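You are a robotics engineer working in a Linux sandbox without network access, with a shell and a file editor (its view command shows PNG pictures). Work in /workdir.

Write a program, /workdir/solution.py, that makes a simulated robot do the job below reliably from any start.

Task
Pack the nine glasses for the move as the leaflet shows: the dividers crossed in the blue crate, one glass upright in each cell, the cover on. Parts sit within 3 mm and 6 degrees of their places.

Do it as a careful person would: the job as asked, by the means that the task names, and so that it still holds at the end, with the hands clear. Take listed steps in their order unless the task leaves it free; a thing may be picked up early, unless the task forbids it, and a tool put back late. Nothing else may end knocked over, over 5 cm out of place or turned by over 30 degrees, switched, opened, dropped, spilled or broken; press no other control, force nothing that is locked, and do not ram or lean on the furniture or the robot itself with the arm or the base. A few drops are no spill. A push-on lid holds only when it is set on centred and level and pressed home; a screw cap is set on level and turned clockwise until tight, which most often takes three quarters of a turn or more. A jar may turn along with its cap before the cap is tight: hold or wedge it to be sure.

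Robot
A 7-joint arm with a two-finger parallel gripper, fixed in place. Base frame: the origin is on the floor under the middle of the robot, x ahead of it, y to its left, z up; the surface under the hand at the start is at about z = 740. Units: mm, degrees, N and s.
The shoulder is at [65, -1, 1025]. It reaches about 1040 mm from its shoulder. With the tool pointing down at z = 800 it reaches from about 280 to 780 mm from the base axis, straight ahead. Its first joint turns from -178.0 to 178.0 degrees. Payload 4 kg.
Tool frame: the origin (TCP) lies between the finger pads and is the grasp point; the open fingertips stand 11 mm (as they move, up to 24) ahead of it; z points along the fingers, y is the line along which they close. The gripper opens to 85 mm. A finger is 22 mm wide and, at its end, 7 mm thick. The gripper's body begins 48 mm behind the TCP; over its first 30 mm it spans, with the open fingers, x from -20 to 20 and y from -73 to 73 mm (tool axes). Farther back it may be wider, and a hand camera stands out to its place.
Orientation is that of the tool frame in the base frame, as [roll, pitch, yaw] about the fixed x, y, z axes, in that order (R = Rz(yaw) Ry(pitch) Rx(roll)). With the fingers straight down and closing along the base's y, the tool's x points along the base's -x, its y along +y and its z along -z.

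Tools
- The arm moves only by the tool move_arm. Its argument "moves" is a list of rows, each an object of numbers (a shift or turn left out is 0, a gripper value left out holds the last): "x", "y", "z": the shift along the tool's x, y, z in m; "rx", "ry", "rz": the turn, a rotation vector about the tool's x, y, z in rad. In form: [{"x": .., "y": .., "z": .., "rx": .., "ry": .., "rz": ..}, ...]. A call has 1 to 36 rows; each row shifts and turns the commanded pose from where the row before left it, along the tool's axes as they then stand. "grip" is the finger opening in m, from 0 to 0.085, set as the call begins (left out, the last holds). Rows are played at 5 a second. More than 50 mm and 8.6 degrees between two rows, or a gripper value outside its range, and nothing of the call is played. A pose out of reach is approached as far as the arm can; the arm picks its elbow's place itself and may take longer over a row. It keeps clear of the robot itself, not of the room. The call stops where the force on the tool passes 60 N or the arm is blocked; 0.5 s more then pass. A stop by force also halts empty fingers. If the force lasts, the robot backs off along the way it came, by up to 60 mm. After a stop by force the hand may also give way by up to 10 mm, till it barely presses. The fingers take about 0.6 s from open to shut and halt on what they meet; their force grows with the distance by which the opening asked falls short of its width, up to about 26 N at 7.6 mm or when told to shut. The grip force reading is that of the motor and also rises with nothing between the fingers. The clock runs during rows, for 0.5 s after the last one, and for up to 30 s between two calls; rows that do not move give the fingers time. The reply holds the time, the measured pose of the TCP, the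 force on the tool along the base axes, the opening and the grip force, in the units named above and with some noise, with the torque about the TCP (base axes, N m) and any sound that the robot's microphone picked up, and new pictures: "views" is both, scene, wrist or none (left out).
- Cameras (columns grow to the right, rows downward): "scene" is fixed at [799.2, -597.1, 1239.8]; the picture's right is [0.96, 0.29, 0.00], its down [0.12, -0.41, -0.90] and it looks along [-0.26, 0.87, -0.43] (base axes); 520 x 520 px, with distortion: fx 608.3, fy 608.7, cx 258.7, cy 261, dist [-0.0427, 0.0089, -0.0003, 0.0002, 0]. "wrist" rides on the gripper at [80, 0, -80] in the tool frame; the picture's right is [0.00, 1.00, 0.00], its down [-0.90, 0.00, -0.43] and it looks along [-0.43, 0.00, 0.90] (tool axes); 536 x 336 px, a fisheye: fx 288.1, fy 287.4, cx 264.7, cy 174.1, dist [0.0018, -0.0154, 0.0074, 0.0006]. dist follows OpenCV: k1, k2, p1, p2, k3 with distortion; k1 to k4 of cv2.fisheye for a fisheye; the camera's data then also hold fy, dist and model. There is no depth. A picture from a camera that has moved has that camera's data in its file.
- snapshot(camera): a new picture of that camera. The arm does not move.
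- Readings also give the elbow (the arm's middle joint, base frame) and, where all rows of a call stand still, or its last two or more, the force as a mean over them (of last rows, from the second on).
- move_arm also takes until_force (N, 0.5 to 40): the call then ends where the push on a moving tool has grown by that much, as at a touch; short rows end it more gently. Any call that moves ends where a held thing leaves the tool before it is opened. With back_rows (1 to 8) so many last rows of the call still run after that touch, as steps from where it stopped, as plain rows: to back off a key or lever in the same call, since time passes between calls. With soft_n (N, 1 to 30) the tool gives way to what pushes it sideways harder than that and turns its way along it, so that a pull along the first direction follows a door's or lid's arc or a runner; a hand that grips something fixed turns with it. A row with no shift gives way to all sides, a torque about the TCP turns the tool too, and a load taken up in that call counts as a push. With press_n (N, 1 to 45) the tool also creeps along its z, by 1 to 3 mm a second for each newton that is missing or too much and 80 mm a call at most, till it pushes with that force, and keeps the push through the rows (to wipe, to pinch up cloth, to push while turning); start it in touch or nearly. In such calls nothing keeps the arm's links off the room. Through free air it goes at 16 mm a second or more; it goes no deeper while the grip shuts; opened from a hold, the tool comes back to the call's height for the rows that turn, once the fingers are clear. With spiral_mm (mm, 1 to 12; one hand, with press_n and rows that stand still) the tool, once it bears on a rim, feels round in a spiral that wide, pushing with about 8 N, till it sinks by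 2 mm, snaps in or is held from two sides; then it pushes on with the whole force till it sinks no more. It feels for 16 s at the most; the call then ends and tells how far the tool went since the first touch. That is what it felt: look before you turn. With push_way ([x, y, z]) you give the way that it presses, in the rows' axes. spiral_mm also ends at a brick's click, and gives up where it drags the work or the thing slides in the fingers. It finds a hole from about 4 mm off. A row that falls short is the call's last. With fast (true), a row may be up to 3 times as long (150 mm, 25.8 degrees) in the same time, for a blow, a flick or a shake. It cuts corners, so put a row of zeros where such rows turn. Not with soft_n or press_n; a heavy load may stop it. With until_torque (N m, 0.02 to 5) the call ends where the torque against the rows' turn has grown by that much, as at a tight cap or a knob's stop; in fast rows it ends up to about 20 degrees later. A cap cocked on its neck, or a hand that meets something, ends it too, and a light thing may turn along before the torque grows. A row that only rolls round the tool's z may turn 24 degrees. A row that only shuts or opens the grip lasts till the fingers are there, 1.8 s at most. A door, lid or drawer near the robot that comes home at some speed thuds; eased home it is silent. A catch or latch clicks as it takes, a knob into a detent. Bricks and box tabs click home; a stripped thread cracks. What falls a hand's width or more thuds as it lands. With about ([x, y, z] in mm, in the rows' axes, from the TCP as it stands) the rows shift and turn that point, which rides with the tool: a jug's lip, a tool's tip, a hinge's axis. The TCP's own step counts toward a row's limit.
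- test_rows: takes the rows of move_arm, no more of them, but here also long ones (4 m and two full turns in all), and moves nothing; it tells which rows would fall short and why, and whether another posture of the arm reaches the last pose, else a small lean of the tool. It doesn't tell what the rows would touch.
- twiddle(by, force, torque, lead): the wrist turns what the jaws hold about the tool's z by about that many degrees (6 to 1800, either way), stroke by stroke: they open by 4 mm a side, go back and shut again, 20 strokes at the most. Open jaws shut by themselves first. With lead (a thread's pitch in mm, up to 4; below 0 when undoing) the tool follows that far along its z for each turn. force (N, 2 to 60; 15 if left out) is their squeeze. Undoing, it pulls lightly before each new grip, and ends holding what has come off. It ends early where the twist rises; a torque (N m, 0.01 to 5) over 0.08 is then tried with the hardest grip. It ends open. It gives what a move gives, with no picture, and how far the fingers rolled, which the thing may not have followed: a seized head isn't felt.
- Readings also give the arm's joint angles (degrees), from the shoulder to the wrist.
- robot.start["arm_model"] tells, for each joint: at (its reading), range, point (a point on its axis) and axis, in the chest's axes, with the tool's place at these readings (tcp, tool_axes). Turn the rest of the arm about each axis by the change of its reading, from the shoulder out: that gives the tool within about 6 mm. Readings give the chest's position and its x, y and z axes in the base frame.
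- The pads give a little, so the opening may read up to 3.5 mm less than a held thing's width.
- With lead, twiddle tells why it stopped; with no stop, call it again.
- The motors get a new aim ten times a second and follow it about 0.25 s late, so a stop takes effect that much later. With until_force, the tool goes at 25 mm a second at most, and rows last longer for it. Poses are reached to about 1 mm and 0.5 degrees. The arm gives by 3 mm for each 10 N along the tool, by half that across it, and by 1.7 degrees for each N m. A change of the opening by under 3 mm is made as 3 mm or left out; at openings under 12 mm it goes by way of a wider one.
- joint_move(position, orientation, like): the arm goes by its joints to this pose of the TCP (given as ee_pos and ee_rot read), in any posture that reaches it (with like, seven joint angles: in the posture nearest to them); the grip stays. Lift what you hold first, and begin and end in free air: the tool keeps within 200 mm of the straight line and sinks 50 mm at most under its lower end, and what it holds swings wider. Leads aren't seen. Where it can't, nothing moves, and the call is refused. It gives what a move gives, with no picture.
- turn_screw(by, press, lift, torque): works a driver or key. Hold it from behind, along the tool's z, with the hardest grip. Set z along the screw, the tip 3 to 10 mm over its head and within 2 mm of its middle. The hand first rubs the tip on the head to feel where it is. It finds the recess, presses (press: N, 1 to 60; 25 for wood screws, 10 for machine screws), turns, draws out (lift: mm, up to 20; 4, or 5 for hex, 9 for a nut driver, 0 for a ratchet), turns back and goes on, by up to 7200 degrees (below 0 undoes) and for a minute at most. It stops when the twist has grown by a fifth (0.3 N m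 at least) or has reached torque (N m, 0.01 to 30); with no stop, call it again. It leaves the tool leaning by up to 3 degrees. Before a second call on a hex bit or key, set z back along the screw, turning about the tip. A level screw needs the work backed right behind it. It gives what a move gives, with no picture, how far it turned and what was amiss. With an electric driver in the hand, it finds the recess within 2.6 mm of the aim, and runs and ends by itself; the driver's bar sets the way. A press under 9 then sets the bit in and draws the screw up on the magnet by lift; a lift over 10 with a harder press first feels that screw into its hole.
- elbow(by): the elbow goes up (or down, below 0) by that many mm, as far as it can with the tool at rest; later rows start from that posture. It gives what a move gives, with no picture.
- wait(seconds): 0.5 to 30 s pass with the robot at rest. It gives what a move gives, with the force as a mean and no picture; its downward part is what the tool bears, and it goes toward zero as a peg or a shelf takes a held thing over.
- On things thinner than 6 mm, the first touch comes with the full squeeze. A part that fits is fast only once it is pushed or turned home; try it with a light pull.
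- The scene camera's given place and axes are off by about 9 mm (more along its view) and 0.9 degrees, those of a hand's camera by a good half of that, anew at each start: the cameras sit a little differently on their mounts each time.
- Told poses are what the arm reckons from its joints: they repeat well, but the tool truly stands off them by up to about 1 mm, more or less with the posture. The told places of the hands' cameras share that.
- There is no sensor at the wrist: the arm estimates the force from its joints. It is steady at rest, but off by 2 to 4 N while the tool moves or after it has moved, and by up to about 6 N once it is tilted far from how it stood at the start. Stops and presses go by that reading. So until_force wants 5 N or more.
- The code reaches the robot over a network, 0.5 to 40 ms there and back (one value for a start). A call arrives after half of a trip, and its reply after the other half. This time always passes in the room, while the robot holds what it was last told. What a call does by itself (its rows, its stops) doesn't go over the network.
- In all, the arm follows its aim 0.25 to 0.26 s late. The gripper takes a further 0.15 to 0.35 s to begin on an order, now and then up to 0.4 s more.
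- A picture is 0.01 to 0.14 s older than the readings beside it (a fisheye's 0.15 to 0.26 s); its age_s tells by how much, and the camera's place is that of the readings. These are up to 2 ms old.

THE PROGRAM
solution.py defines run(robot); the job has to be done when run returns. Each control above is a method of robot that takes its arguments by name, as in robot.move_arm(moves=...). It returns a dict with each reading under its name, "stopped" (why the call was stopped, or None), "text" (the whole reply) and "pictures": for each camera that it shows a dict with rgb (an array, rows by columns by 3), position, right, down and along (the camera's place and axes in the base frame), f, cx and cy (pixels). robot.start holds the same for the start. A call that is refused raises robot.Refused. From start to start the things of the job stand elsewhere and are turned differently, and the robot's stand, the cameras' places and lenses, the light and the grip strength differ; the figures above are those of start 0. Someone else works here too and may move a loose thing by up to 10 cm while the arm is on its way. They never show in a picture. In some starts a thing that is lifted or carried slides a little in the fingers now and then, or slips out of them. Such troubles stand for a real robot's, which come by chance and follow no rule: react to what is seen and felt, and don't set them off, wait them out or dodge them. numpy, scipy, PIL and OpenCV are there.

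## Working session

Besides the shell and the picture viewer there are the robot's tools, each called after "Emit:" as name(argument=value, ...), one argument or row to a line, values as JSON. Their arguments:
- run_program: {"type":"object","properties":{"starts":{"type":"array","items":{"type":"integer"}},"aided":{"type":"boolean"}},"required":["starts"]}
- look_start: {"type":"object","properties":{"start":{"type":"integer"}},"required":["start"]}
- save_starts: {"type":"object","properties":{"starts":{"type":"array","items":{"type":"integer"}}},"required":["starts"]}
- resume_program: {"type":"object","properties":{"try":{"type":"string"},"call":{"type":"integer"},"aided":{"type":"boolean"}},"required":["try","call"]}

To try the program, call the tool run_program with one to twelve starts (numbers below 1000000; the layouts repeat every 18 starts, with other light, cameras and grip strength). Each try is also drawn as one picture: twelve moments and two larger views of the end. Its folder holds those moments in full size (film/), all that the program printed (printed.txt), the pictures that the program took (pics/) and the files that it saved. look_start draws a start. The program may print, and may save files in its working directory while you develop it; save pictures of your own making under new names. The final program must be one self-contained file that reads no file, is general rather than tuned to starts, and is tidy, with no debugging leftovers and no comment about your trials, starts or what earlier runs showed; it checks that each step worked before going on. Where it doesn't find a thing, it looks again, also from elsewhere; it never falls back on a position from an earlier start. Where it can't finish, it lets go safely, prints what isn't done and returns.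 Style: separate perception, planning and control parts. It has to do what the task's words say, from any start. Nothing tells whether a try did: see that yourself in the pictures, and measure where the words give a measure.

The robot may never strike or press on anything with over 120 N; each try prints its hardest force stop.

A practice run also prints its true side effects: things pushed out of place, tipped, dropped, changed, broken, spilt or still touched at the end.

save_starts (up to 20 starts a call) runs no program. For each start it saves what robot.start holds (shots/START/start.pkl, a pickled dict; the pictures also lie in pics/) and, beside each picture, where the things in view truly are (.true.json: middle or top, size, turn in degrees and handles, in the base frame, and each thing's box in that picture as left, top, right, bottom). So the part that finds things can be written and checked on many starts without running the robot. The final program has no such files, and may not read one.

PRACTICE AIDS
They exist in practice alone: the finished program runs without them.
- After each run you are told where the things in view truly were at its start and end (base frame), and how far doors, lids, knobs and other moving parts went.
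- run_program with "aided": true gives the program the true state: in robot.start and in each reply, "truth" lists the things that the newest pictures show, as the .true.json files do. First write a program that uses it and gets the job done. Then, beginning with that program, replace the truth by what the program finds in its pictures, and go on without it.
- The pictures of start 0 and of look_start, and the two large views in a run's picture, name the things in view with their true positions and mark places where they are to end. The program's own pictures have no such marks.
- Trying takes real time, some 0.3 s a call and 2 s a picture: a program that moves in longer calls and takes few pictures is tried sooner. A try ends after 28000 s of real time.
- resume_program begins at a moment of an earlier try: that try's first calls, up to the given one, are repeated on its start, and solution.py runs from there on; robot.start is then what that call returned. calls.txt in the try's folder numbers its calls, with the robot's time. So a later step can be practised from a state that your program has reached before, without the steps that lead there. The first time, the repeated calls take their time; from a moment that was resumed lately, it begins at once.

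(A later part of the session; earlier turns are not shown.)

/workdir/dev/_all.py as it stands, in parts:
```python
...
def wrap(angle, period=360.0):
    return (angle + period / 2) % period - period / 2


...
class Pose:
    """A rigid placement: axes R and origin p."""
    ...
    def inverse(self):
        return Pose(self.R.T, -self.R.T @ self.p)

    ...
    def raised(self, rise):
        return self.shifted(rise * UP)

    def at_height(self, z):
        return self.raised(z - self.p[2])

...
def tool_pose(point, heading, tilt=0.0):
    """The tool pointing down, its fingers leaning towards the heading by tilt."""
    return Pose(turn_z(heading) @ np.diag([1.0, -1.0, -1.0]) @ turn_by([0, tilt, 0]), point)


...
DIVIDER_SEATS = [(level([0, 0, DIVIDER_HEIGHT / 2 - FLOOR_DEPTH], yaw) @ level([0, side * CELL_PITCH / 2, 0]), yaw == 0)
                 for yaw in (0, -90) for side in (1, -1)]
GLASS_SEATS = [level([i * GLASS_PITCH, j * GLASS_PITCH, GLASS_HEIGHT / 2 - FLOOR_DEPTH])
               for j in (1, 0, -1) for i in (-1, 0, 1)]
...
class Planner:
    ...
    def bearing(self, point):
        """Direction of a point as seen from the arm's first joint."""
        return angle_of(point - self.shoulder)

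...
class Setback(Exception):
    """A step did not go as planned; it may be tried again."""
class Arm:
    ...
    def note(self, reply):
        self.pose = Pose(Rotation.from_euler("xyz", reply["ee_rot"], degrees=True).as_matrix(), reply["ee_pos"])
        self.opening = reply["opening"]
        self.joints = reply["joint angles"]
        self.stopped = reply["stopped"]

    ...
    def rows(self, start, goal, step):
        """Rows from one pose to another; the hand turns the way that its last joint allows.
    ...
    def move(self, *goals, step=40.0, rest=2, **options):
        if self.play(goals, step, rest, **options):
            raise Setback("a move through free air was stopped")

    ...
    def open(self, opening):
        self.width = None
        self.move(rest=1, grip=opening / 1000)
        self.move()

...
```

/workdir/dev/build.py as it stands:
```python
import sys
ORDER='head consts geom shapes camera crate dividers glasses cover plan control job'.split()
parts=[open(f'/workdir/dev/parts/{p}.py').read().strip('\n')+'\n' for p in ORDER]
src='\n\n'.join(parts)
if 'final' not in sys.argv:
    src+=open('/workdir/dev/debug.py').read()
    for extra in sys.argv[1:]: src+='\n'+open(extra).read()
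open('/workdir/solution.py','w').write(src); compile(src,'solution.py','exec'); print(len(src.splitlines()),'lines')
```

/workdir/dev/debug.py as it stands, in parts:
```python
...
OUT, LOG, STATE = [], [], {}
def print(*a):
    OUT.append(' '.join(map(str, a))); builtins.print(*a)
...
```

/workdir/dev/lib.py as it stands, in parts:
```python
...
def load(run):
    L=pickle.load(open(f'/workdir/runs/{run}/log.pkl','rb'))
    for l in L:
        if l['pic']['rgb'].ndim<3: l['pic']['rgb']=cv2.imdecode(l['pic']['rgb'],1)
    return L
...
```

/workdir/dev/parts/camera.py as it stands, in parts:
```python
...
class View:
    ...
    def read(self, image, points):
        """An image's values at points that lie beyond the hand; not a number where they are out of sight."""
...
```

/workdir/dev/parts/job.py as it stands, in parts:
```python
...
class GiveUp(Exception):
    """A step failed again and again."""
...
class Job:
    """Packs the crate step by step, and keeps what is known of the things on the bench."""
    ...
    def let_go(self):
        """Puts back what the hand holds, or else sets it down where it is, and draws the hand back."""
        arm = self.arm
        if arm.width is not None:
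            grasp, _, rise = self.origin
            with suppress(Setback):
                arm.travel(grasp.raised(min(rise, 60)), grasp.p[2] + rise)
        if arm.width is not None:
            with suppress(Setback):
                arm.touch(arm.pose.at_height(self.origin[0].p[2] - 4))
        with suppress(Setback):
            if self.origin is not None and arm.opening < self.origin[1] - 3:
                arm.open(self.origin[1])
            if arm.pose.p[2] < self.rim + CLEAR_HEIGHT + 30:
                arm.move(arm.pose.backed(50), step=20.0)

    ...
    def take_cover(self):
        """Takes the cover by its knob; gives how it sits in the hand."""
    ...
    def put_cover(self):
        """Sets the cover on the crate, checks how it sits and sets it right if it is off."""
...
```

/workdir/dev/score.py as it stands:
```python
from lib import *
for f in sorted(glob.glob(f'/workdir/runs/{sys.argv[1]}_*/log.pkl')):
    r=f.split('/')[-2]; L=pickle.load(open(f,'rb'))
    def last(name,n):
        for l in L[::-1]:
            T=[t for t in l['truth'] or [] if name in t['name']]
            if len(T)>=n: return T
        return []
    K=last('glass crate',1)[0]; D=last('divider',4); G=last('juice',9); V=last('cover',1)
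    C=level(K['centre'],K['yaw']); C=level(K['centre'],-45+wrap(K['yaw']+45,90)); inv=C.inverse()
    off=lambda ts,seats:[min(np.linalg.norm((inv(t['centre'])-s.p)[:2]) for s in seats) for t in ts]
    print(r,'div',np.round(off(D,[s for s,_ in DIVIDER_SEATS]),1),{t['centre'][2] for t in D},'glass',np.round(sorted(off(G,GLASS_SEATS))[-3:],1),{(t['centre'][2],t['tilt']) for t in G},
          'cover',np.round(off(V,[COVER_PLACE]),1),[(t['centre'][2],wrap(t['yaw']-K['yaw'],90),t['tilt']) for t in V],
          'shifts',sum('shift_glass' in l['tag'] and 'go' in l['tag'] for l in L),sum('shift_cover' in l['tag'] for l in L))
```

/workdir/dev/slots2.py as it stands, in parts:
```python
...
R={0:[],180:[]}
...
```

Emit:
run_program(
  starts=[74,85,86,87,88,89,90,91],
  aided=true,
)

```text
start 74: the program ran to its end; ended at 798 s after 487 calls; force stops 0; side effects: none; picture: runs/030_start74/film.png
truly, at the start (base frame, mm): card divider middle [610.0, 104.0, 777.0], turned 45.0 degrees; card divider middle [632.0, 82.0, 777.0], turned 45.0 degrees; card divider middle [654.0, 60.0, 777.0], turned 45.0 degrees; card divider middle [676.0, 38.0, 777.0], turned 45.0 degrees; juice glass middle [191.0, 361.0, 791.0], turned -45.0 degrees; juice glass middle [243.0, 405.0, 791.0], turned -32.0 degrees; juice glass middle [254.0, 613.0, 764.0], turned -137.0 degrees; juice glass middle [248.0, 288.0, 791.0], turned 132.0 degrees; juice glass middle [310.0, 361.0, 791.0], turned -45.0 degrees; juice glass middle [369.0, 420.0, 791.0], turned -45.0 degrees; juice glass middle [217.0, 574.0, 764.0], turned 37.0 degrees; juice glass middle [122.0, 491.0, 764.0], turned 40.0 degrees; juice glass middle [428.0, 361.0, 791.0], turned -45.0 degrees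; crate cover middle [718.0, -117.0, 794.0], turned -147.0 degrees; glass crate middle [509.0, 205.0, 779.0], turned -45.0 degrees; black work board middle [534.0, 180.0, 754.0], turned -45.0 degrees
truly, at the end (base frame, mm): crate cover middle [509.0, 205.0, 828.0], turned -135.0 degrees; glass crate middle [509.0, 205.0, 779.0], turned -45.0 degrees; black work board middle [534.0, 180.0, 754.0], turned -45.0 degrees; leaflet middle [737.0, 463.0, 873.0], turned -50.0 degrees
glass 7: the glass has moved
The crate is packed.
elbow [-306. -533.  239.] time 798.2 j7 146.6 pics 113

start 85: the program ran to its end; ended at 765 s after 480 calls; force stops 0; side effects: none; picture: runs/030_start85/film.png
truly, at the start (base frame, mm): card divider middle [610.0, 245.0, 777.0], turned 45.0 degrees; card divider middle [632.0, 224.0, 777.0], turned 45.0 degrees; card divider middle [654.0, 202.0, 777.0], turned 45.0 degrees; card divider middle [676.0, 180.0, 777.0], turned 45.0 degrees; juice glass middle [155.0, 546.0, 791.0], turned -89.0 degrees; juice glass middle [251.0, 390.0, 791.0], turned -118.0 degrees; juice glass middle [290.0, 674.0, 791.0], turned -50.0 degrees; juice glass middle [216.0, 474.0, 791.0], turned -116.0 degrees; juice glass middle [310.0, 502.0, 791.0], turned -45.0 degrees; juice glass middle [369.0, 562.0, 791.0], turned -45.0 degrees; juice glass middle [431.0, 216.0, 791.0], turned -101.0 degrees; juice glass middle [369.0, 443.0, 791.0], turned -45.0 degrees; juice glass middle [428.0, 502.0, 791.0], turned -45.0 degrees; crate cover middle [778.0, 31.0, 794.0], turned -62.0 degrees
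truly, at the end (base frame, mm): crate cover middle [510.0, 347.0, 828.0], turned -45.0 degrees; glass crate middle [509.0, 347.0, 779.0], turned -45.0 degrees; black work board middle [534.0, 322.0, 754.0], turned -45.0 degrees; leaflet middle [764.0, 526.0, 873.0], turned -44.0 degrees
divider 3: the part slipped out of the fingers
divider 3: the part slipped out of the fingers
glass 6: the part slipped out of the fingers
The crate is packed.
elbow [-224. -704.  372.] time 764.6 j7 142.9 pics 120

start 86: the program ran to its end; ended at 789 s after 489 calls; force stops 0; side effects: none; picture: runs/030_start86/film.png
truly, at the start (base frame, mm): card divider middle [716.0, 139.0, 777.0], turned 45.0 degrees; card divider middle [738.0, 118.0, 777.0], turned 45.0 degrees; card divider middle [760.0, 96.0, 777.0], turned 45.0 degrees; card divider middle [782.0, 74.0, 777.0], turned 45.0 degrees; juice glass middle [458.0, 375.0, 791.0], turned 153.0 degrees; juice glass middle [329.0, 490.0, 791.0], turned -39.0 degrees; juice glass middle [416.0, 515.0, 791.0], turned -45.0 degrees; juice glass middle [356.0, 337.0, 791.0], turned -45.0 degrees; juice glass middle [378.0, 425.0, 791.0], turned 180.0 degrees; juice glass middle [475.0, 455.0, 791.0], turned -45.0 degrees; juice glass middle [561.0, 77.0, 791.0], turned -37.0 degrees; juice glass middle [488.0, 150.0, 791.0], turned -128.0 degrees; juice glass middle [193.0, 478.0, 764.0], turned -136.0 degrees; crate cover middle [861.0, -65.0, 794.0], turned -168.0 degrees; glass crate middle [615.0, 241.0, 779.0], turned -45.0 degrees; black work board middle [640.0, 216.0, 754.0], turned -45.0 degrees
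truly, at the end (base frame, mm): crate cover middle [616.0, 241.0, 828.0], turned -135.0 degrees; glass crate middle [615.0, 240.0, 779.0], turned -45.0 degrees; black work board middle [640.0, 216.0, 754.0], turned -45.0 degrees; leaflet middle [831.0, 499.0, 873.0], turned -49.0 degrees
divider 4: the part slipped out of the fingers
glass 3: the part slipped out of the fingers
glass 6: the glass has moved
the cover: the part slipped out of the fingers
The crate is packed.
elbow [-382. -538.  317.] time 788.7 j7 121.5 pics 127

start 87: the program ran to its end; ended at 681 s after 418 calls; force stops 0; side effects: none; picture: runs/030_start87/film.png
truly, at the start (base frame, mm): card divider middle [575.0, 139.0, 777.0], turned 45.0 degrees; card divider middle [597.0, 117.0, 777.0], turned 45.0 degrees; card divider middle [619.0, 95.0, 777.0], turned 45.0 degrees; card divider middle [641.0, 74.0, 777.0], turned 45.0 degrees; juice glass middle [134.0, 397.0, 791.0], turned -15.0 degrees; juice glass middle [215.0, 455.0, 791.0], turned -45.0 degrees; juice glass middle [274.0, 515.0, 791.0], turned -45.0 degrees; juice glass middle [197.0, 299.0, 791.0], turned 93.0 degrees; juice glass middle [274.0, 396.0, 791.0], turned -45.0 degrees; juice glass middle [334.0, 455.0, 791.0], turned -45.0 degrees; juice glass middle [421.0, 66.0, 791.0], turned -39.0 degrees; juice glass middle [301.0, 315.0, 791.0], turned 53.0 degrees; juice glass middle [393.0, 396.0, 791.0], turned -45.0 degrees; crate cover middle [759.0, -10.0, 794.0], turned 128.0 degrees; glass crate middle [474.0, 240.0, 779.0], turned -45.0 degrees
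truly, at the end (base frame, mm): crate cover middle [474.0, 240.0, 828.0], turned 135.0 degrees; glass crate middle [473.0, 240.0, 779.0], turned -45.0 degrees; black work board middle [499.0, 216.0, 754.0], turned -45.0 degrees; leaflet middle [733.0, 438.0, 873.0], turned -41.0 degrees
glass 4: the part does not sit in the fingers as it did
the cover: the part slipped out of the fingers
the cover: the part slipped out of the fingers
The crate is packed.
elbow [-281. -511.  440.] time 681.3 j7 134.9 pics 106

start 88: the program ran to its end; ended at 627 s after 384 calls; force stops 0; side effects: none; picture: runs/030_start88/film.png
truly, at the start (base frame, mm): card divider middle [575.0, 139.0, 777.0], turned 45.0 degrees; card divider middle [597.0, 117.0, 777.0], turned 45.0 degrees; card divider middle [619.0, 96.0, 777.0], turned 45.0 degrees; card divider middle [641.0, 74.0, 777.0], turned 45.0 degrees; juice glass middle [132.0, 443.0, 791.0], turned -126.0 degrees; juice glass middle [229.0, 479.0, 791.0], turned -59.0 degrees; juice glass middle [210.0, 631.0, 764.0], turned -134.0 degrees; juice glass middle [212.0, 359.0, 791.0], turned -157.0 degrees; juice glass middle [274.0, 396.0, 791.0], turned -45.0 degrees; juice glass middle [334.0, 455.0, 791.0], turned -45.0 degrees; juice glass middle [241.0, 243.0, 791.0], turned -111.0 degrees; juice glass middle [414.0, 63.0, 791.0], turned 111.0 degrees; juice glass middle [393.0, 396.0, 791.0], turned -45.0 degrees; crate cover middle [798.0, -32.0, 794.0], turned -79.0 degrees; glass crate middle [474.0, 241.0, 779.0], turned -45.0 degrees; black work board middle [498.0, 216.0, 754.0], turned -45.0 degrees
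truly, at the end (base frame, mm): crate cover middle [474.0, 240.0, 828.0], turned -45.0 degrees; glass crate middle [474.0, 240.0, 779.0], turned -45.0 degrees; black work board middle [498.0, 216.0, 754.0], turned -45.0 degrees; leaflet middle [719.0, 484.0, 873.0], turned -43.0 degrees
The crate is packed.
elbow [-303. -508.  347.] time 627.1 j7 128.8 pics 90

start 89: the program ran to its end; ended at 604 s after 390 calls; force stops 0; side effects: none; picture: runs/030_start89/film.png
truly, at the start (base frame, mm): card divider middle [504.0, 210.0, 777.0], turned 45.0 degrees; card divider middle [526.0, 188.0, 777.0], turned 45.0 degrees; card divider middle [548.0, 166.0, 777.0], turned 45.0 degrees; card divider middle [570.0, 144.0, 777.0], turned 45.0 degrees; juice glass middle [85.0, 467.0, 791.0], turned -45.0 degrees; juice glass middle [119.0, 566.0, 791.0], turned -53.0 degrees; juice glass middle [161.0, 627.0, 791.0], turned -113.0 degrees; juice glass middle [119.0, 390.0, 791.0], turned -22.0 degrees; juice glass middle [204.0, 467.0, 791.0], turned -45.0 degrees; juice glass middle [263.0, 526.0, 791.0], turned -45.0 degrees; juice glass middle [204.0, 348.0, 791.0], turned -45.0 degrees; juice glass middle [263.0, 407.0, 791.0], turned -45.0 degrees; juice glass middle [313.0, 180.0, 791.0], turned -82.0 degrees; crate cover middle [680.0, -33.0, 794.0], turned -171.0 degrees; glass crate middle [403.0, 311.0, 779.0], turned -45.0 degrees; black work board middle [428.0, 286.0, 754.0], turned -45.0 degrees
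truly, at the end (base frame, mm): crate cover middle [404.0, 312.0, 828.0], turned -135.0 degrees; glass crate middle [403.0, 312.0, 779.0], turned -45.0 degrees; black work board middle [428.0, 286.0, 754.0], turned -45.0 degrees; leaflet middle [643.0, 500.0, 873.0], turned -47.0 degrees
The crate is packed.
elbow [-181. -546.  444.] time 603.8 j7 129.7 pics 90

start 90: the program ran to its end; ended at 561 s after 353 calls; force stops 0; side effects: none; picture: runs/030_start90/film.png
truly, at the start (base frame, mm): card divider middle [610.0, 175.0, 777.0], turned 45.0 degrees; card divider middle [632.0, 153.0, 777.0], turned 45.0 degrees; card divider middle [654.0, 131.0, 777.0], turned 45.0 degrees; card divider middle [676.0, 109.0, 777.0], turned 45.0 degrees; juice glass middle [135.0, 449.0, 791.0], turned 47.0 degrees; juice glass middle [238.0, 515.0, 791.0], turned -9.0 degrees; juice glass middle [310.0, 550.0, 791.0], turned -45.0 degrees; juice glass middle [224.0, 387.0, 791.0], turned -91.0 degrees; juice glass middle [298.0, 427.0, 791.0], turned 50.0 degrees; juice glass middle [369.0, 491.0, 791.0], turned -45.0 degrees; juice glass middle [288.0, 262.0, 791.0], turned 9.0 degrees; juice glass middle [369.0, 372.0, 791.0], turned -45.0 degrees; juice glass middle [403.0, 185.0, 791.0], turned 45.0 degrees; crate cover middle [793.0, 27.0, 794.0], turned -24.0 degrees
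truly, at the end (base frame, mm): crate cover middle [509.0, 277.0, 828.0], turned 45.0 degrees; glass crate middle [509.0, 276.0, 779.0], turned -45.0 degrees; black work board middle [534.0, 251.0, 754.0], turned -45.0 degrees; leaflet middle [777.0, 483.0, 873.0], turned -41.0 degrees
The crate is packed.
elbow [-262. -515.  427.] time 561.3 j7 130.4 pics 87

start 91: the program ran to its end; ended at 647 s after 408 calls; force stops 0; side effects: none; picture: runs/030_start91/film.png
truly, at the start (base frame, mm): card divider middle [716.0, 139.0, 777.0], turned 45.0 degrees; card divider middle [738.0, 118.0, 777.0], turned 45.0 degrees; card divider middle [760.0, 96.0, 777.0], turned 45.0 degrees; card divider middle [782.0, 74.0, 777.0], turned 45.0 degrees; juice glass middle [363.0, 541.0, 791.0], turned -128.0 degrees; juice glass middle [321.0, 478.0, 791.0], turned -119.0 degrees; juice glass middle [419.0, 599.0, 791.0], turned 59.0 degrees; juice glass middle [356.0, 337.0, 791.0], turned -45.0 degrees; juice glass middle [419.0, 379.0, 791.0], turned 140.0 degrees; juice glass middle [475.0, 455.0, 791.0], turned -45.0 degrees; juice glass middle [172.0, 464.0, 764.0], turned -131.0 degrees; juice glass middle [400.0, 276.0, 791.0], turned -9.0 degrees; juice glass middle [534.0, 396.0, 791.0], turned -45.0 degrees; crate cover middle [870.0, -63.0, 794.0], turned 161.0 degrees
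truly, at the end (base frame, mm): crate cover middle [615.0, 240.0, 828.0], turned -135.0 degrees; glass crate middle [615.0, 241.0, 779.0], turned -45.0 degrees; black work board middle [640.0, 216.0, 754.0], turned -45.0 degrees; leaflet middle [858.0, 457.0, 873.0], turned -44.0 degrees
The crate is packed.
elbow [-431. -540.  363.] time 647.5 j7 128.6 pics 94
```

```bash
cd /workdir/dev; cp -r parts parts_030; python score.py 030; cd ../runs; grep -B6 -A30 "^glass 4: the part does not sit" 030_start87/out.txt | grep -v "look/go" | cut -c1-220; grep -B8 -A14 "^the cover: the part" 030_start87/out.txt | grep -v "look/go" | cut -c1-220
```

```text
030_start74 div [0.2 0.2 1.1 0.2] {782.0} glass [1.5 1.5 1.5] {(796.0, 0)} cover [0.] [(828.0, 0.0, 0)] shifts 0 0
030_start85 div [0.2 1.1 1.1 0.2] {782.0} glass [1.4 1.5 1.5] {(796.0, 0)} cover [1.] [(828.0, 0.0, 0)] shifts 0 0
030_start86 div [1.6 0.9 1.1 1.1] {782.0} glass [2.  2.2 2.3] {(796.0, 0)} cover [1.4] [(828.0, 0.0, 0)] shifts 1 0
030_start87 div [0.2 1.1 1.6 0.2] {782.0} glass [1.1 1.3 1.5] {(796.0, 0)} cover [1.] [(828.0, 0.0, 0)] shifts 0 0
030_start88 div [0.2 0.2 1.4 0.2] {782.0} glass [1.  1.  1.1] {(796.0, 0)} cover [0.] [(828.0, 0.0, 0)] shifts 0 0
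030_start89 div [0.2 0.2 1.1 0.2] {782.0} glass [1.1 1.1 1.5] {(796.0, 0)} cover [1.] [(828.0, 0.0, 0)] shifts 2 0
030_start90 div [1.1 0.2 1.1 0.9] {782.0} glass [1.3 1.5 1.5] {(796.0, 0)} cover [1.] [(828.0, 0.0, 0)] shifts 0 0
030_start91 div [1.1 0.2 0.2 0.2] {782.0} glass [1.5 2.1 2.7] {(796.0, 0)} cover [1.] [(828.0, 0.0, 0)] shifts 1 0
      fit 0.58 [the glass is not betwe] in crate [-251.1  -29.   -13.6] up [0. 0.] - truth [ 1.1  0.3 -0.8] tilt 0
    call 199 SLOW 1.8 rows 1
    #50 call 201 pack_glass/fill_cell/advance_glass/insert_glass/hold_glass 
      fit 0.41 [the glass is not betwe] in crate [-251.   -29.1  -13.6] up [0. 0.] - truth [ 0.2  0.2 -0.8] tilt 0
    #51 call 204 pack_glass/fill_cell/advance_glass/insert_glass/align 
      fit 0.11 [the part does not sit ] in crate [-59.3   0.1  81.5] up [-0.4 -0.1] - truth [ -0.6   0.7 -12.7] tilt 0
glass 4: the part does not sit in the fingers as it did
    call 206 t=333.3 let_go p=[275.7, 397.0, 823.0] F=[-1.6, -0.6, 0.0] op=47.7 stop=None 
    crate [474.4 240.  803.9] -44.67 mount [-2.2  3.4  1.5  0.1  0.2  0.6] cover [377.5  23.1   4.6] dividers []
    glasses 6 [(-239, -152, 'up'), (-353, -126, 'up'), (-251, -28, 'up'), (-252, 55, 'up'), (-336, -29, 'up'), (-336, 56, 'up')]
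    call 227 SLOW 10.3 rows 12
    #60 call 228 pack_glass/fill_cell/advance_glass/insert_glass/close_in/go JOINTS [36.6, 36.1, -38.1, 98.7, 26.5, 54.6, -24.5] model [ 0.  50.2  0.8]
      fit 0.86 [the glass has moved] in crate [-250.6  -27.6  -13.6] up [0. 0.] - truth [ 0.8  0.5 -0.8] tilt 0
    call 232 t=376.9 pack_glass/fill_cell/advance_glass/insert_glass/take_glass/surround p=[276.5, 396.7, 826.5] F=[1.7, -1.6, 1.6] op=66.3 stop=None 
    #61 call 233 pack_glass/fill_cell/advance_glass/insert_glass/take_glass JOINTS [38.2, 40.4, -35.5, 102.5, 31.4, 46.8, -28.6] model [ 0.2 41.3  0.9]
      fit 0.56 [the glass is not betwe] in crate [-250.2  -27.9  -13.6] up [0. 0.] - truth [ 0.9  0.1 -0.8] tilt 0
    call 234 SLOW 1.9 rows 1
    #62 call 236 pack_glass/fill_cell/advance_glass/insert_glass/hold_glass JOINTS [38.2, 40.4, -35.5, 102.5, 31.2, 46.8, -28.8] model [ 0.  41.3  1.2]
      fit 0.42 [the glass is not betwe] in crate [-250.6  -27.9  -13.6] up [0. 0.] - truth [ 0.6  0.4 -0.8] tilt 0
    #63 call 239 pack_glass/fill_cell/advance_glass/insert_glass/align 
      fit 0.51 [the part does not sit ] in crate [-59.2   2.2  83.2] up [-0.2 -0.2] - truth [ 0.1  0.  -0.9] tilt 0
    call 244 t=394.3 pack_glass/fill_cell/advance_glass/insert_glass/lower p=[432.3, 280.8, 831.7] F=[-1.3, -1.6, 0.7] op=48.0 stop=stopped in row 21: the force on the tool changed by as much  
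    #64 call 249 pack_glass/fill_cell/advance_glass/insert_glass 
      fit 0.88 [no glass stands in the] in crate [-58.4   0.2  -8.6] up [0. 0.] - truth [-0.   0.2 -0.8] tilt 0
      CELL 3 views 1 seen [ 0.8 -0.5] 1.0 true [ 1.1 -0.8] 1.3
    #65 call 251 pack_glass/fill_cell/advance_glass/insert_glass/close_in/go JOINTS [39.1, 44.3, -36.1, 82.0, 27.9, 62.6, -20.2] model [ 0.2 58.1  0.8]
      fit 0.89 [the glass has moved] in crate [-250.7   55.2  -13.6] up [0. 0.] - truth [ 0.1  0.7 -0.8] tilt 0
    call 254 t=408.9 pack_glass/fill_cell/advance_glass/insert_glass/take_glass/surround p=[334.0, 455.8, 825.7] F=[0.6, -1.7, 1.9] op=66.0 stop=None 
    #66 call 255 pack_glass/fill_cell/advance_glass/insert_glass/take_glass JOINTS [39.9, 48.4, -33.9, 84.6, 29.7, 56.4, -21.4] model [ 0.2 51.7  1.4]
      CELL 7 views 2 seen [-0.5  1. ] 1.1 true [-0.2  0. ] 0.2
      fit 0.87 [no glass stands in the] in crate [ 58.9 -58.9  -8.6] up [0. 0.] - truth [ 0.9  0.6 -0.8] tilt 0
      CELL 8 views 2 seen [-0.   0.6] 0.6 true [-0.2 -0.1] 0.2
    #92 call 360 put_cover/take_cover/go 
      fit 0.87 [the cover has moved] in crate [378.8  24.7   3.9] up [ 0. -0.] - truth [ 0.6  0.  13.8] tilt 0
    call 362 t=578.7 put_cover/take_cover/surround p=[759.2, -10.1, 836.5] F=[-2.5, -1.5, 0.1] op=62.1 stop=None 
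    call 363 SLOW 1.8 rows 1
    call 365 t=582.9 put_cover/carry p=[759.6, -9.9, 933.2] F=[2.4, -0.9, 0.7] op=0.0 stop=stopped in row 5: the held thing left the tool; the commande 
the cover: the part slipped out of the fingers
      COVER None truth [377.7  24.4  15. ]
    call 377 SLOW 5.6 rows 13
    #97 call 378 put_cover/take_cover/go 
      fit 0.91 [the cover has moved] in crate [377.   23.5   3.8] up [ 0. -0.] - truth [-0.2 -0.4 13.6] tilt 0
    call 383 t=616.4 put_cover/take_cover/surround p=[757.1, -9.3, 836.5] F=[0.6, -0.7, 1.4] op=62.4 stop=None 
    call 386 t=620.4 put_cover/carry p=[757.1, -9.1, 934.0] F=[1.0, 1.3, -0.2] op=0.0 stop=stopped in row 5: the held thing left the tool; the commande 
the cover: the part slipped out of the fingers
      COVER None truth [377.7  21.7  15. ]
    call 398 SLOW 5.7 rows 13
    #102 call 399 put_cover/take_cover/go 
      fit 0.88 [the cover has moved] in crate [378.   21.4   4.1] up [ 0.1 -0. ] - truth [ 0.9 -0.3 13.9] tilt 0
    call 400 t=649.4 put_cover/take_cover/surround p=[756.9, -11.1, 836.4] F=[0.6, -0.8, 2.3] op=62.1 stop=None 
    #103 call 405 put_cover/align 
      fit 1.00 [the part does not sit ] in crate [-0.3 -0.4 98.5] up [-0.2 -0.1] - truth [ 0.3  0.1 13.4] tilt 0
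    call 410 t=665.2 put_cover/lower p=[474.0, 239.6, 870.9] F=[-1.3, -0.3, -2.1] op=37.2 stop=stopped in row 15: the force on the tool changed by as much  
```

```bash
cd /workdir/runs; grep "CELL" 030_start91/out.txt; cd ../dev; cat cellstat.py; python cellstat.py 026 027 030
```

```text
      CELL 0 views 1 seen [ 1.  -1.1] 1.5 true [ 1.1 -1.9] 2.2
      CELL 1 views 1 seen [ 0.  -0.9] 0.9 true [ 0.1 -1. ] 1.0
      CELL 2 views 1 seen [ 1.1 -0.1] 1.1 true [ 2.1 -0.1] 2.1
      CELL 3 views 1 seen [0.3 0.2] 0.4 true [1.  0.1] 1.0
      CELL 4 views 1 seen [-0.5 -0.2] 0.5 true [ 0. -1.] 1.0
      CELL 5 views 1 seen [-0.1  0.6] 0.7 true [0.  0.9] 0.9
      CELL 6 views 1 seen [ 0.8 -0.6] 1.0 true [ 0.9 -0.8] 1.2
      CELL 7 views 1 seen [-0.7 -0.5] 0.9 true [-0.1 -1. ] 1.0
      CELL 8 views 1 seen [1.9 0.1] 1.9 true [ 1.9 -0.1] 1.9
      CELL 8 views 0 seen [1.7 0.8] 1.9 true [ 1.9 -0.1] 1.9
      CELL 8 views 1 seen [-1.3 -0.4] 1.3 true [-1.2 -1.1] 1.6
      CELL 0 views 2 seen [ 1.4 -0.9] 1.6 true [ 2.2 -1.9] 2.9
      CELL 1 views 2 seen [ 0.2 -0.5] 0.5 true [ 0.2 -1. ] 1.0
      CELL 2 views 2 seen [1.5 0.4] 1.5 true [ 2.1 -0.2] 2.1
      CELL 3 views 2 seen [0.4 0.4] 0.6 true [1.  0.2] 1.0
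      CELL 4 views 2 seen [-0.7  0.2] 0.7 true [ 0. -1.] 1.0
      CELL 5 views 2 seen [-0.1  1. ] 1.0 true [-0.   0.8] 0.8
      CELL 6 views 2 seen [ 0.5 -0.6] 0.8 true [ 0.9 -0.8] 1.2
      CELL 7 views 2 seen [-0.9 -0. ] 0.9 true [-0.2 -1. ] 1.0
      CELL 8 views 2 seen [-1.3 -0.6] 1.5 true [-1.2 -1.1] 1.6
import re,glob,sys,numpy as np
np.set_printoptions(precision=2,suppress=True,linewidth=200)
close=[];first=[];two=[];after=[]
for run in sys.argv[1:]:
  for f in sorted(glob.glob(f'/workdir/runs/{run}_*/out.txt')):
    seen=set();prev={}
    for m in re.finditer(r'CELL (\d) views (\d) seen \[(.*?)\] \S+ true \[(.*?)\]',open(f).read()):
        c,v=int(m[1]),int(m[2]); s=np.array(m[3].split(),float); t=np.array(m[4].split(),float)
        if np.linalg.norm(t)>8: continue
        if v==0: close.append((*s,*t)); continue
        if v==2: two.append((*s,*t,*prev.get(c,(np.nan,)*4)[:2]))
        elif c not in seen: first.append((*s,*t,c)); seen.add(c)
        else: after.append((*s,*t,*prev[c]))
        prev[c]=(*s,*t)
for n,a in (('first',first),('two',two),("after",after),("close",close)):
    a=np.array(a); print(n,len(a),'true mean',a[:,2:4].mean(0),'sd',a[:,2:4].std(0),'seen sd',a[:,:2].std(0),'seen-true mean',(a[:,:2]-a[:,2:4]).mean(0),'sd',(a[:,:2]-a[:,2:4]).std(0),'top',np.sort(np.hypot(a[:,2],a[:,3]))[-8:])
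a=np.array(two); m=(a[:,:2]+a[:,4:6])/2; print('avg - true',np.nanmean(m-a[:,2:4],0),np.nanstd(m-a[:,2:4],0),'two-one',np.nanmean(a[:,:2]-a[:,4:6],0),np.nanstd(a[:,:2]-a[:,4:6],0))

a=np.array(first)

first 214 true mean [0.29 0.01] sd [0.88 0.75] seen sd [0.72 0.59] seen-true mean [0.04 0.04] sd [0.42 0.47] top [2.2  2.2  2.24 2.25 2.28 2.28 2.33 2.9 ]
two 207 true mean [0.24 0.01] sd [0.8  0.74] seen sd [0.66 0.59] seen-true mean [-0.16  0.12] sd [0.43 0.51] top [2.1  2.1  2.1  2.11 2.2  2.2  2.37 2.91]
after 47 true mean [-0.07  0.21] sd [0.83 0.81] seen sd [0.73 0.55] seen-true mean [ 0.18 -0.12] sd [0.38 0.43] top [1.41 1.49 1.56 1.63 2.1  2.2  2.28 2.9 ]
close 31 true mean [0.51 0.16] sd [1.3  1.12] seen sd [1.13 1.  ] seen-true mean [ 0.3  -0.04] sd [0.42 0.58] top [2.01 2.11 2.15 2.19 2.24 2.37 3.36 4.56]
avg - true [-0.08  0.07] [0.41 0.48] two-one [-0.16  0.11] [0.21 0.18]
```

```bash
cd /workdir/dev; cat inj5.py inj4.py; grep -n "put_cover/take_cover/go" ../runs/030_*/out.txt | head -20; head -5 ../runs/030_start90/calls.txt; grep -h "slipped" -B1 ../runs/0{1[0-9],2[0-9],30}_*/out.txt | grep "left the tool" | sed 's/.*t=[0-9.]* //' | awk '{print $1, $4, $10, $11, $12,$13}' | sort | awk '{print $1}' | uniq -c
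```

```text
# resume hook: some dividers are already in the crate
def div_truth(job): return [(job.crate.inverse()(t['centre']).round().tolist(), t['yaw'], t['tilt']) for t in STATE['truth'] if 'divider' in t['name']]
_fd = find_dividers
def find_dividers(views, crate):
    return [crate @ level([u, 0, -27.4], 90) for u in (236,) * 4]
_loc = Job.locate_crate
def loc(self):
    _loc(self); self.dividers = [(self.dividers[0][0], False)]
    for k in range(1, 5):
        self.steps[k] = (self.steps[k][0], partial(lambda s: (setattr(self, 'attempt', max(self.attempt, 1)), s()), self.steps[k][1]))
Job.locate_crate = loc
_rec = Job.search_divider
def spy_rec(self):
    _rec(self); ci = self.crate.inverse()
    print('  found', [(ci(d.p).round().tolist(), round(np.degrees(np.arcsin(abs(d.R[2, 1])))), s) for d, s in self.dividers][-1:], 'truth', [t for t in div_truth(self) if t[0][2] not in range(-28, -20)])
    STATE['ns'] = STATE.get('ns', 0) + 1
    if STATE['ns'] > 10: raise GiveUp()
Job.search_divider = spy_rec
def stop_pack(self, cell):
    self.check_crate(); print('dividers', div_truth(self)); self.steps = self.steps[:1]; raise GiveUp()
Job.pack_glass = stop_pack
_carry = Job.carry
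def div_truth(job): return [(job.crate.inverse()(t['centre']).round().tolist(), t['yaw'], t['tilt']) for t in STATE['truth'] if 'divider' in t['name']]
def drop_carry(self, goal):
    arm = self.arm; rng = STATE.setdefault('rng', np.random.default_rng(int(abs(arm.mount[0]) * 1e6)))
    k = STATE.setdefault('k', rng.integers(1, 5))
    if self.steps[0][0] == f'divider {k}' and 'dropped' not in STATE:
        STATE['dropped'] = 1
        side = rng.choice([-1, 1]); u = self.crate.R[:, 0]
        up = arm.pose.raised(self.origin[2]); arm.move(up, step=25.0); f = rng.uniform(0.15, 1); g = goal.at_height(up.p[2])
        arm.move(tool_pose(up.p + f * (g.p - up.p), up.heading + f * (self.planner.wrist_turn(g) - self.planner.wrist_turn(up) + self.planner.bearing(g.p) - self.planner.bearing(up.p)))); side = round(f, 2)
        arm.open(12); arm.move(arm.pose.backed(50))
        print('DROP', k, side)
        raise Setback('injected drop')
    _carry(self, goal)
Job.carry = drop_carry
_rec = Job.search_divider
def spy_rec(self):
    _rec(self); ci = self.crate.inverse()
    print('  found', [(ci(d.p).round().tolist(), round(np.degrees(np.arcsin(abs(d.R[2, 1])))), s) for d, s in self.dividers][-1:], 'truth', [t for t in div_truth(self) if t[0][2] not in range(-28, -20)])
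    STATE['ns'] = STATE.get('ns', 0) + 1
    if STATE['ns'] > 12: raise GiveUp()
Job.search_divider = spy_rec
_pack = Job.pack_glass
def stop_pack(self, cell):
    self.check_crate(); print('dividers', div_truth(self)); self.steps = self.steps[:1]; raise GiveUp()
Job.pack_glass = stop_pack
../runs/030_start74/out.txt:275:    #109 call 468 put_cover/take_cover/go 
../runs/030_start85/out.txt:271:    #116 call 457 put_cover/take_cover/go 
../runs/030_start86/out.txt:287:    #118 call 450 put_cover/take_cover/go 
../runs/030_start86/out.txt:298:    #123 call 472 put_cover/take_cover/go 
../runs/030_start87/out.txt:237:    #92 call 360 put_cover/take_cover/go 
../runs/030_start87/out.txt:249:    #97 call 378 put_cover/take_cover/go 
../runs/030_start87/out.txt:260:    #102 call 399 put_cover/take_cover/go 
../runs/030_start88/out.txt:229:    #86 call 364 put_cover/take_cover/go 
../runs/030_start89/out.txt:226:    #86 call 370 put_cover/take_cover/go 
../runs/030_start90/out.txt:216:    #83 call 330 put_cover/take_cover/go 
../runs/030_start91/out.txt:238:    #90 call 388 put_cover/take_cover/go JOINTS [3.7, 55.4, 19.8, 58.4, -25.4, 39.3, 14.6] model [ 0.1 37.2  0.1]
1 6.0 s joint_move
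2 6.0 s snapshot
3 9.5 s move_arm
4 9.6 s snapshot
5 15.5 s move_arm
      2 pack_glass/advance_glass/insert_glass/carry
      1 pack_glass/fill_cell/advance_glass/insert_glass/bad_carry/carry
      6 pack_glass/fill_cell/advance_glass/insert_glass/carry
      3 pack_glass/fill_cell/advance_glass/insert_glass/drop_carry
      3 put_cover/carry
      1 set_divider/bad_carry/carry
      7 set_divider/carry
      4 set_divider/drop_carry/carry
      1 set_divider/fetch_divider/advance_divider/lay_out_divider/drop_carry/carry
```

```bash
cd /workdir/dev; cat > slips.py <<'E'
import re,glob,numpy as np
n=0
for f in sorted(glob.glob('/workdir/runs/*/out.txt')):
    T=open(f).read().split('\n'); last=None; n+=1
    for i,l in enumerate(T):
        m=re.search(r'call \d+ t=(\S+) (\S+) p=(\[.*?\])',l)
        if m and 'surround' in m[2]: last=(float(m[1]),np.array(eval(m[3])))
        if m and 'left the tool' in l and last:
            d=np.array(eval(m[3]))-last[1]
            print(f.split('/')[-2],m[2][-40:],'dt',round(float(m[1])-last[0],1),'xy',round(np.hypot(*d[:2])),'z',round(d[2]),re.search(r'row \d+',l)[0])
print(n)
E
python slips.py | grep -v "drop_carry d\|bad_carry d"
```

```text
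010_start16 k_glass/advance_glass/insert_glass/carry dt 4.4 xy 0 z 98 row 5
010_start16 k_glass/advance_glass/insert_glass/carry dt 4.5 xy 1 z 97 row 5
010_start20 set_divider/carry dt 3.5 xy 1 z 94 row 5
011_start23 set_divider/bad_carry/carry dt 3.9 xy 0 z 96 row 5
011_start31 vance_glass/insert_glass/bad_carry/carry dt 4.1 xy 0 z 84 row 5
012_start45 set_divider/drop_carry/carry dt 3.5 xy 1 z 97 row 5
013_start41 set_divider/drop_carry/carry dt 6.4 xy 55 z 96 row 6
016_start41 set_divider/drop_carry/carry dt 4.6 xy 0 z 88 row 5
016_start41 divider/lay_out_divider/drop_carry/carry dt 3.9 xy 1 z 76 row 5
016_start41 let_go dt 25.4 xy 230 z 70 row 7
022_start58 ll_cell/advance_glass/insert_glass/carry dt 3.9 xy 1 z 85 row 5
026_start84 set_divider/carry dt 4.5 xy 1 z 91 row 5
027_start65 ll_cell/advance_glass/insert_glass/carry dt 5.8 xy 179 z 96 row 6
027_start69 set_divider/carry dt 4.4 xy 1 z 92 row 5
027_start72 set_divider/carry dt 4.6 xy 1 z 97 row 5
027_start72 ll_cell/advance_glass/insert_glass/carry dt 3.9 xy 0 z 84 row 5
027_start72 ll_cell/advance_glass/insert_glass/carry dt 6.0 xy 179 z 97 row 7
029_start80 set_divider/drop_carry/carry dt 4.5 xy 1 z 91 row 5
030_start85 set_divider/carry dt 4.5 xy 1 z 92 row 5
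030_start85 set_divider/carry dt 5.8 xy 107 z 97 row 4
030_start85 ll_cell/advance_glass/insert_glass/carry dt 4.2 xy 0 z 78 row 4
030_start86 set_divider/carry dt 4.6 xy 0 z 92 row 5
030_start86 ll_cell/advance_glass/insert_glass/carry dt 4.0 xy 1 z 80 row 4
030_start86 put_cover/carry dt 5.4 xy 108 z 96 row 4
030_start87 put_cover/carry dt 4.2 xy 0 z 97 row 5
030_start87 put_cover/carry dt 4.0 xy 0 z 98 row 5
123
```

```bash
cd /workdir/dev; sed -i 's/arm.touch(arm.pose.at_height(self.origin\[0\].p\[2\] - 4))/arm.touch(arm.pose.at_height(self.origin[0].p[2] - 14))/' parts/job.py; cat > mk10.py <<'E'
import sys,pickle,numpy as np
run,f=sys.argv[1],float(sys.argv[2])
L=pickle.load(open(f'/workdir/runs/{run}/log.pkl','rb')); l=[l for l in L if l['tag'].startswith('check_cells')][-1]
print('resume at call',l['call'])
open('inj10.py','w').write(f'''
_init10 = Job.__init__
def init10(self, robot):
    _init10(self, robot); self.steps = self.steps[-1:]
    self.crate = Pose({l['crate'][0].tolist()}, {l['crate'][1].tolist()}); self.arm.mount = np.array({l['mount'].tolist()})
    self.seated = [self.crate @ s for s, _ in DIVIDER_SEATS]; self.packed = {{k: self.crate @ s for k, s in enumerate(GLASS_SEATS)}}
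Job.__init__ = init10
_carry = Job.carry
def cov_truth(job): return [(job.crate.inverse()(t['centre']).round().tolist(), t['yaw'], t['tilt']) for t in STATE['truth'] if 'cover' in t['name']]
def drop_carry(self, goal):
    arm = self.arm
    if 'dropped' not in STATE:
        STATE['dropped'] = 1
        up = arm.pose.raised(self.origin[2]); arm.move(up, step=25.0); g = goal.at_height(up.p[2]); rows = arm.rows(arm.pose, g, 40.0)
        k = max(int(round({f} * len(rows))) - 1, 0)
        if k: arm.note(arm.robot.move_arm(moves=rows[:k]))
        arm.width = None; arm.note(arm.robot.move_arm(moves=rows[k:] + [{{'x': 0.0}}] * 2, grip=0.062))
        print('DROP', k, len(rows))
        raise Setback('injected drop')
    _carry(self, goal)
Job.carry = drop_carry
_sc = Job.search_cover
def spy_sc(self):
    try: _sc(self)
    finally: print('  found', self.cover and (self.crate.inverse()(self.cover.p).round(), round(np.degrees(np.arccos(self.cover.R[2, 2])))), 'truth', cov_truth(self))
    if self.attempt > 3: raise GiveUp()
Job.search_cover = spy_sc
''')
E
python mk10.py 030_start90 0.6; python build.py inj10.py; sed -n 325,332p ../runs/030_start90/calls.txt
```

```text
resume at call 328
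1848 lines
325 506.4 s move_arm
326 506.5 s snapshot
327 514.1 s move_arm
328 514.1 s snapshot
329 520.3 s move_arm
330 520.3 s snapshot
331 521.5 s move_arm
332 522.7 s move_arm
```

Emit:
resume_program(
  try="030_start90",
  call=327,
  aided=true,
)

```text
start 90: the program crashed; ended at 514 s after 0 calls; force stops 0; side effects: none; picture: runs/031_start90/film.png
truly, at the start (base frame, mm): card divider middle [610.0, 175.0, 777.0], turned 45.0 degrees; card divider middle [632.0, 153.0, 777.0], turned 45.0 degrees; card divider middle [654.0, 131.0, 777.0], turned 45.0 degrees; card divider middle [676.0, 109.0, 777.0], turned 45.0 degrees; juice glass middle [135.0, 449.0, 791.0], turned 47.0 degrees; juice glass middle [238.0, 515.0, 791.0], turned -9.0 degrees; juice glass middle [310.0, 550.0, 791.0], turned -45.0 degrees; juice glass middle [224.0, 387.0, 791.0], turned -91.0 degrees; juice glass middle [298.0, 427.0, 791.0], turned 50.0 degrees; juice glass middle [369.0, 491.0, 791.0], turned -45.0 degrees; juice glass middle [288.0, 262.0, 791.0], turned 9.0 degrees; juice glass middle [369.0, 372.0, 791.0], turned -45.0 degrees; juice glass middle [403.0, 185.0, 791.0], turned 45.0 degrees; crate cover middle [793.0, 27.0, 794.0], turned -24.0 degrees
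truly, at the end (base frame, mm): card divider middle [531.0, 297.0, 782.0], turned -45.0 degrees; card divider middle [488.0, 255.0, 782.0], turned -45.0 degrees; card divider middle [531.0, 255.0, 782.0], turned 45.0 degrees; card divider middle [488.0, 296.0, 782.0], turned -135.0 degrees; juice glass middle [510.0, 192.0, 796.0], turned -36.0 degrees; juice glass middle [468.0, 234.0, 796.0], turned -75.0 degrees; juice glass middle [425.0, 275.0, 796.0], turned -112.0 degrees; juice glass middle [551.0, 234.0, 796.0], turned -159.0 degrees; juice glass middle [509.0, 276.0, 796.0], turned -10.0 degrees; juice glass middle [468.0, 317.0, 796.0], turned -105.0 degrees; juice glass middle [594.0, 277.0, 796.0], turned -43.0 degrees; juice glass middle [552.0, 319.0, 796.0], turned -97.0 degrees; juice glass middle [509.0, 360.0, 796.0], turned 15.0 degrees; crate cover middle [793.0, 27.0, 794.0], turned -24.0 degrees; glass crate middle [509.0, 276.0, 779.0], turned -45.0 degrees; black work board middle [534.0, 251.0, 754.0], turned -45.0 degrees
Traceback (most recent call last):
  File "solution.py", line 1801, in run
    try: _run(Spy(robot))
         ~~~~^^^^^^^^^^^^
  File "solution.py", line 1734, in run
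    job = Job(robot)
  File "solution.py", line 1793, in spy_init
    def spy_init(self, r): STATE['job'] = self; init(self, r)
                                                ~~~~^^^^^^^^^
  File "solution.py", line 1825, in init10
    _init10(self, robot); self.steps = self.steps[-1:]
    ~~~~~~~^^^^^^^^^^^^^
  File "solution.py", line 1200, in __init__
    self.arm = Arm(robot, self.planner)
               ~~~^^^^^^^^^^^^^^^^^^^^^
  File "solution.py", line 1063, in __init__
    self.seat = self.pose.inverse() @ told_pose(robot.start["pictures"]["wrist"])
                                                ~~~~~~~~~~~~~~~~~~~~~~~^^^^^^^^^
KeyError: 'wrist'

Traceback (most recent call last):
  File "solution.py", line 1804, in run
    E = STATE['job'].crate.inverse()(STATE['elbows']); print('elbow', E.min(0).round(), 'time', STATE.get('t'), 'j7', STATE.get('j7'), 'pics', len(LOG))
        ^^^^^^^^^^^^^^^^^^
AttributeError: 'Job' object has no attribute 'crate'
```

```bash
cd /workdir/dev; sed -i "s/^    _init10(self, robot); self.steps/    robot.start = dict(robot.start, pictures=robot.r.snapshot(camera='wrist')['pictures'])\n    _init10(self, robot); self.steps/" mk10.py; python mk10.py 030_start90 0.6; python build.py inj10.py
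```

```text
resume at call 328
1849 lines
```

Emit:
resume_program(
  try="030_start90",
  call=327,
  aided=true,
)

```text
start 90: the program ran to its end; ended at 656 s after 73 calls; force stops 0; side effects: none; picture: runs/032_start90/film.png
truly, at the start (base frame, mm): card divider middle [610.0, 175.0, 777.0], turned 45.0 degrees; card divider middle [632.0, 153.0, 777.0], turned 45.0 degrees; card divider middle [654.0, 131.0, 777.0], turned 45.0 degrees; card divider middle [676.0, 109.0, 777.0], turned 45.0 degrees; juice glass middle [135.0, 449.0, 791.0], turned 47.0 degrees; juice glass middle [238.0, 515.0, 791.0], turned -9.0 degrees; juice glass middle [310.0, 550.0, 791.0], turned -45.0 degrees; juice glass middle [224.0, 387.0, 791.0], turned -91.0 degrees; juice glass middle [298.0, 427.0, 791.0], turned 50.0 degrees; juice glass middle [369.0, 491.0, 791.0], turned -45.0 degrees; juice glass middle [288.0, 262.0, 791.0], turned 9.0 degrees; juice glass middle [369.0, 372.0, 791.0], turned -45.0 degrees; juice glass middle [403.0, 185.0, 791.0], turned 45.0 degrees; crate cover middle [793.0, 27.0, 794.0], turned -24.0 degrees
truly, at the end (base frame, mm): crate cover middle [509.0, 277.0, 828.0], turned 45.0 degrees; glass crate middle [509.0, 276.0, 779.0], turned -45.0 degrees; black work board middle [534.0, 251.0, 754.0], turned -45.0 degrees; leaflet middle [777.0, 483.0, 873.0], turned -41.0 degrees
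  found (array([377.,  24.,   4.]), 0) truth [([376.0, 25.0, -10.0], -24.0, 0)]
DROP 6 11
the cover: injected drop
  found None truth [([87.0, -1.0, 37.0], 36.0, 20)]
the cover: the cover is not in sight
  found (array([94., -3., 50.]), 19) truth [([87.0, -1.0, 37.0], 36.0, 20)]
The crate is packed.
elbow [-217. -518.  460.] time 656.3 j7 97.4 pics 24
```

```bash
cd /workdir/dev; cat > mk10.py <<'E'
import sys,pickle,numpy as np
run,fs=sys.argv[1],list(map(float,sys.argv[2:]))
L=pickle.load(open(f'/workdir/runs/{run}/log.pkl','rb')); l=[l for l in L if l['tag'].startswith('check_cells')][-1]
print('resume at call',l['call']-1)
open('inj10.py','w').write(f'''
_init10 = Job.__init__
FS = {fs}
def init10(self, robot):
    robot.start = dict(robot.start, pictures=robot.r.snapshot(camera='wrist')['pictures'])
    _init10(self, robot); self.steps = self.steps[-1:]
    self.crate = Pose({l['crate'][0].tolist()}, {l['crate'][1].tolist()}); self.arm.mount = np.array({l['mount'].tolist()})
    self.seated = [self.crate @ s for s, _ in DIVIDER_SEATS]; self.packed = {{k: self.crate @ s for k, s in enumerate(GLASS_SEATS)}}
    self.steps = self.steps * (len(FS) + 1)
Job.__init__ = init10
_carry = Job.carry
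def cov_truth(job): return [(job.crate.inverse()(t['centre']).round().tolist(), t['yaw'], t['tilt']) for t in STATE['truth'] if 'cover' in t['name']]
def drop_carry(self, goal):
    arm = self.arm
    if FS:
        f = FS.pop(0); home = STATE.setdefault('home', arm.pose.p)
        arm.move(arm.pose.raised(self.origin[2]), step=25.0)
        g = goal.at_height(self.rim + 163)
        arm.move(tool_pose(home * 0.8 + 0.2 * g.p, self.planner.bearing(home) + wrap(g.heading - self.planner.bearing(home) + np.random.uniform(-45, 45), 90), 10).at_height(g.p[2]) if np.linalg.norm(g.lean) > 3 else tool_pose(home, g.heading + np.random.uniform(-45, 45)).at_height(g.p[2]))
        rows = arm.rows(arm.pose, g, 40.0)
        k = max(int(round(f * len(rows))) - 1, 0)
        if k: arm.note(arm.robot.move_arm(moves=rows[:k]))
        arm.width = None; arm.note(arm.robot.move_arm(moves=rows[k:] + [{{'x': 0.0}}] * 2, grip=0.062))
        print('DROP', k, len(rows)); STATE['miss'] = 0
        raise Setback('injected drop')
    _carry(self, goal)
Job.carry = drop_carry
def work10(self):
    for self.attempt in [0] + [1, 2, 3] * 9:
        try: return self.put_cover() if not FS else (self.put_cover(), print('landed'), self.take_cover(), drop_carry(self, self.arm.pose))
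        except Setback as s: print(s); self.let_go()
Job.work = work10
_sc = Job.search_cover
def spy_sc(self):
    try: _sc(self)
    finally: print('  found', self.cover and (self.crate.inverse()(self.cover.p).round(), round(np.degrees(np.arccos(self.cover.R[2, 2])))), 'truth', cov_truth(self)); STATE['miss'] = STATE.get('miss', 0) + 1
    if STATE['miss'] > 3: raise GiveUp()
Job.search_cover = spy_sc
''')
E
python mk10.py 030_start90 0.3 0.45 0.55 0.65 0.75 0.85; python build.py inj10.py
```

```text
resume at call 327
1859 lines
```

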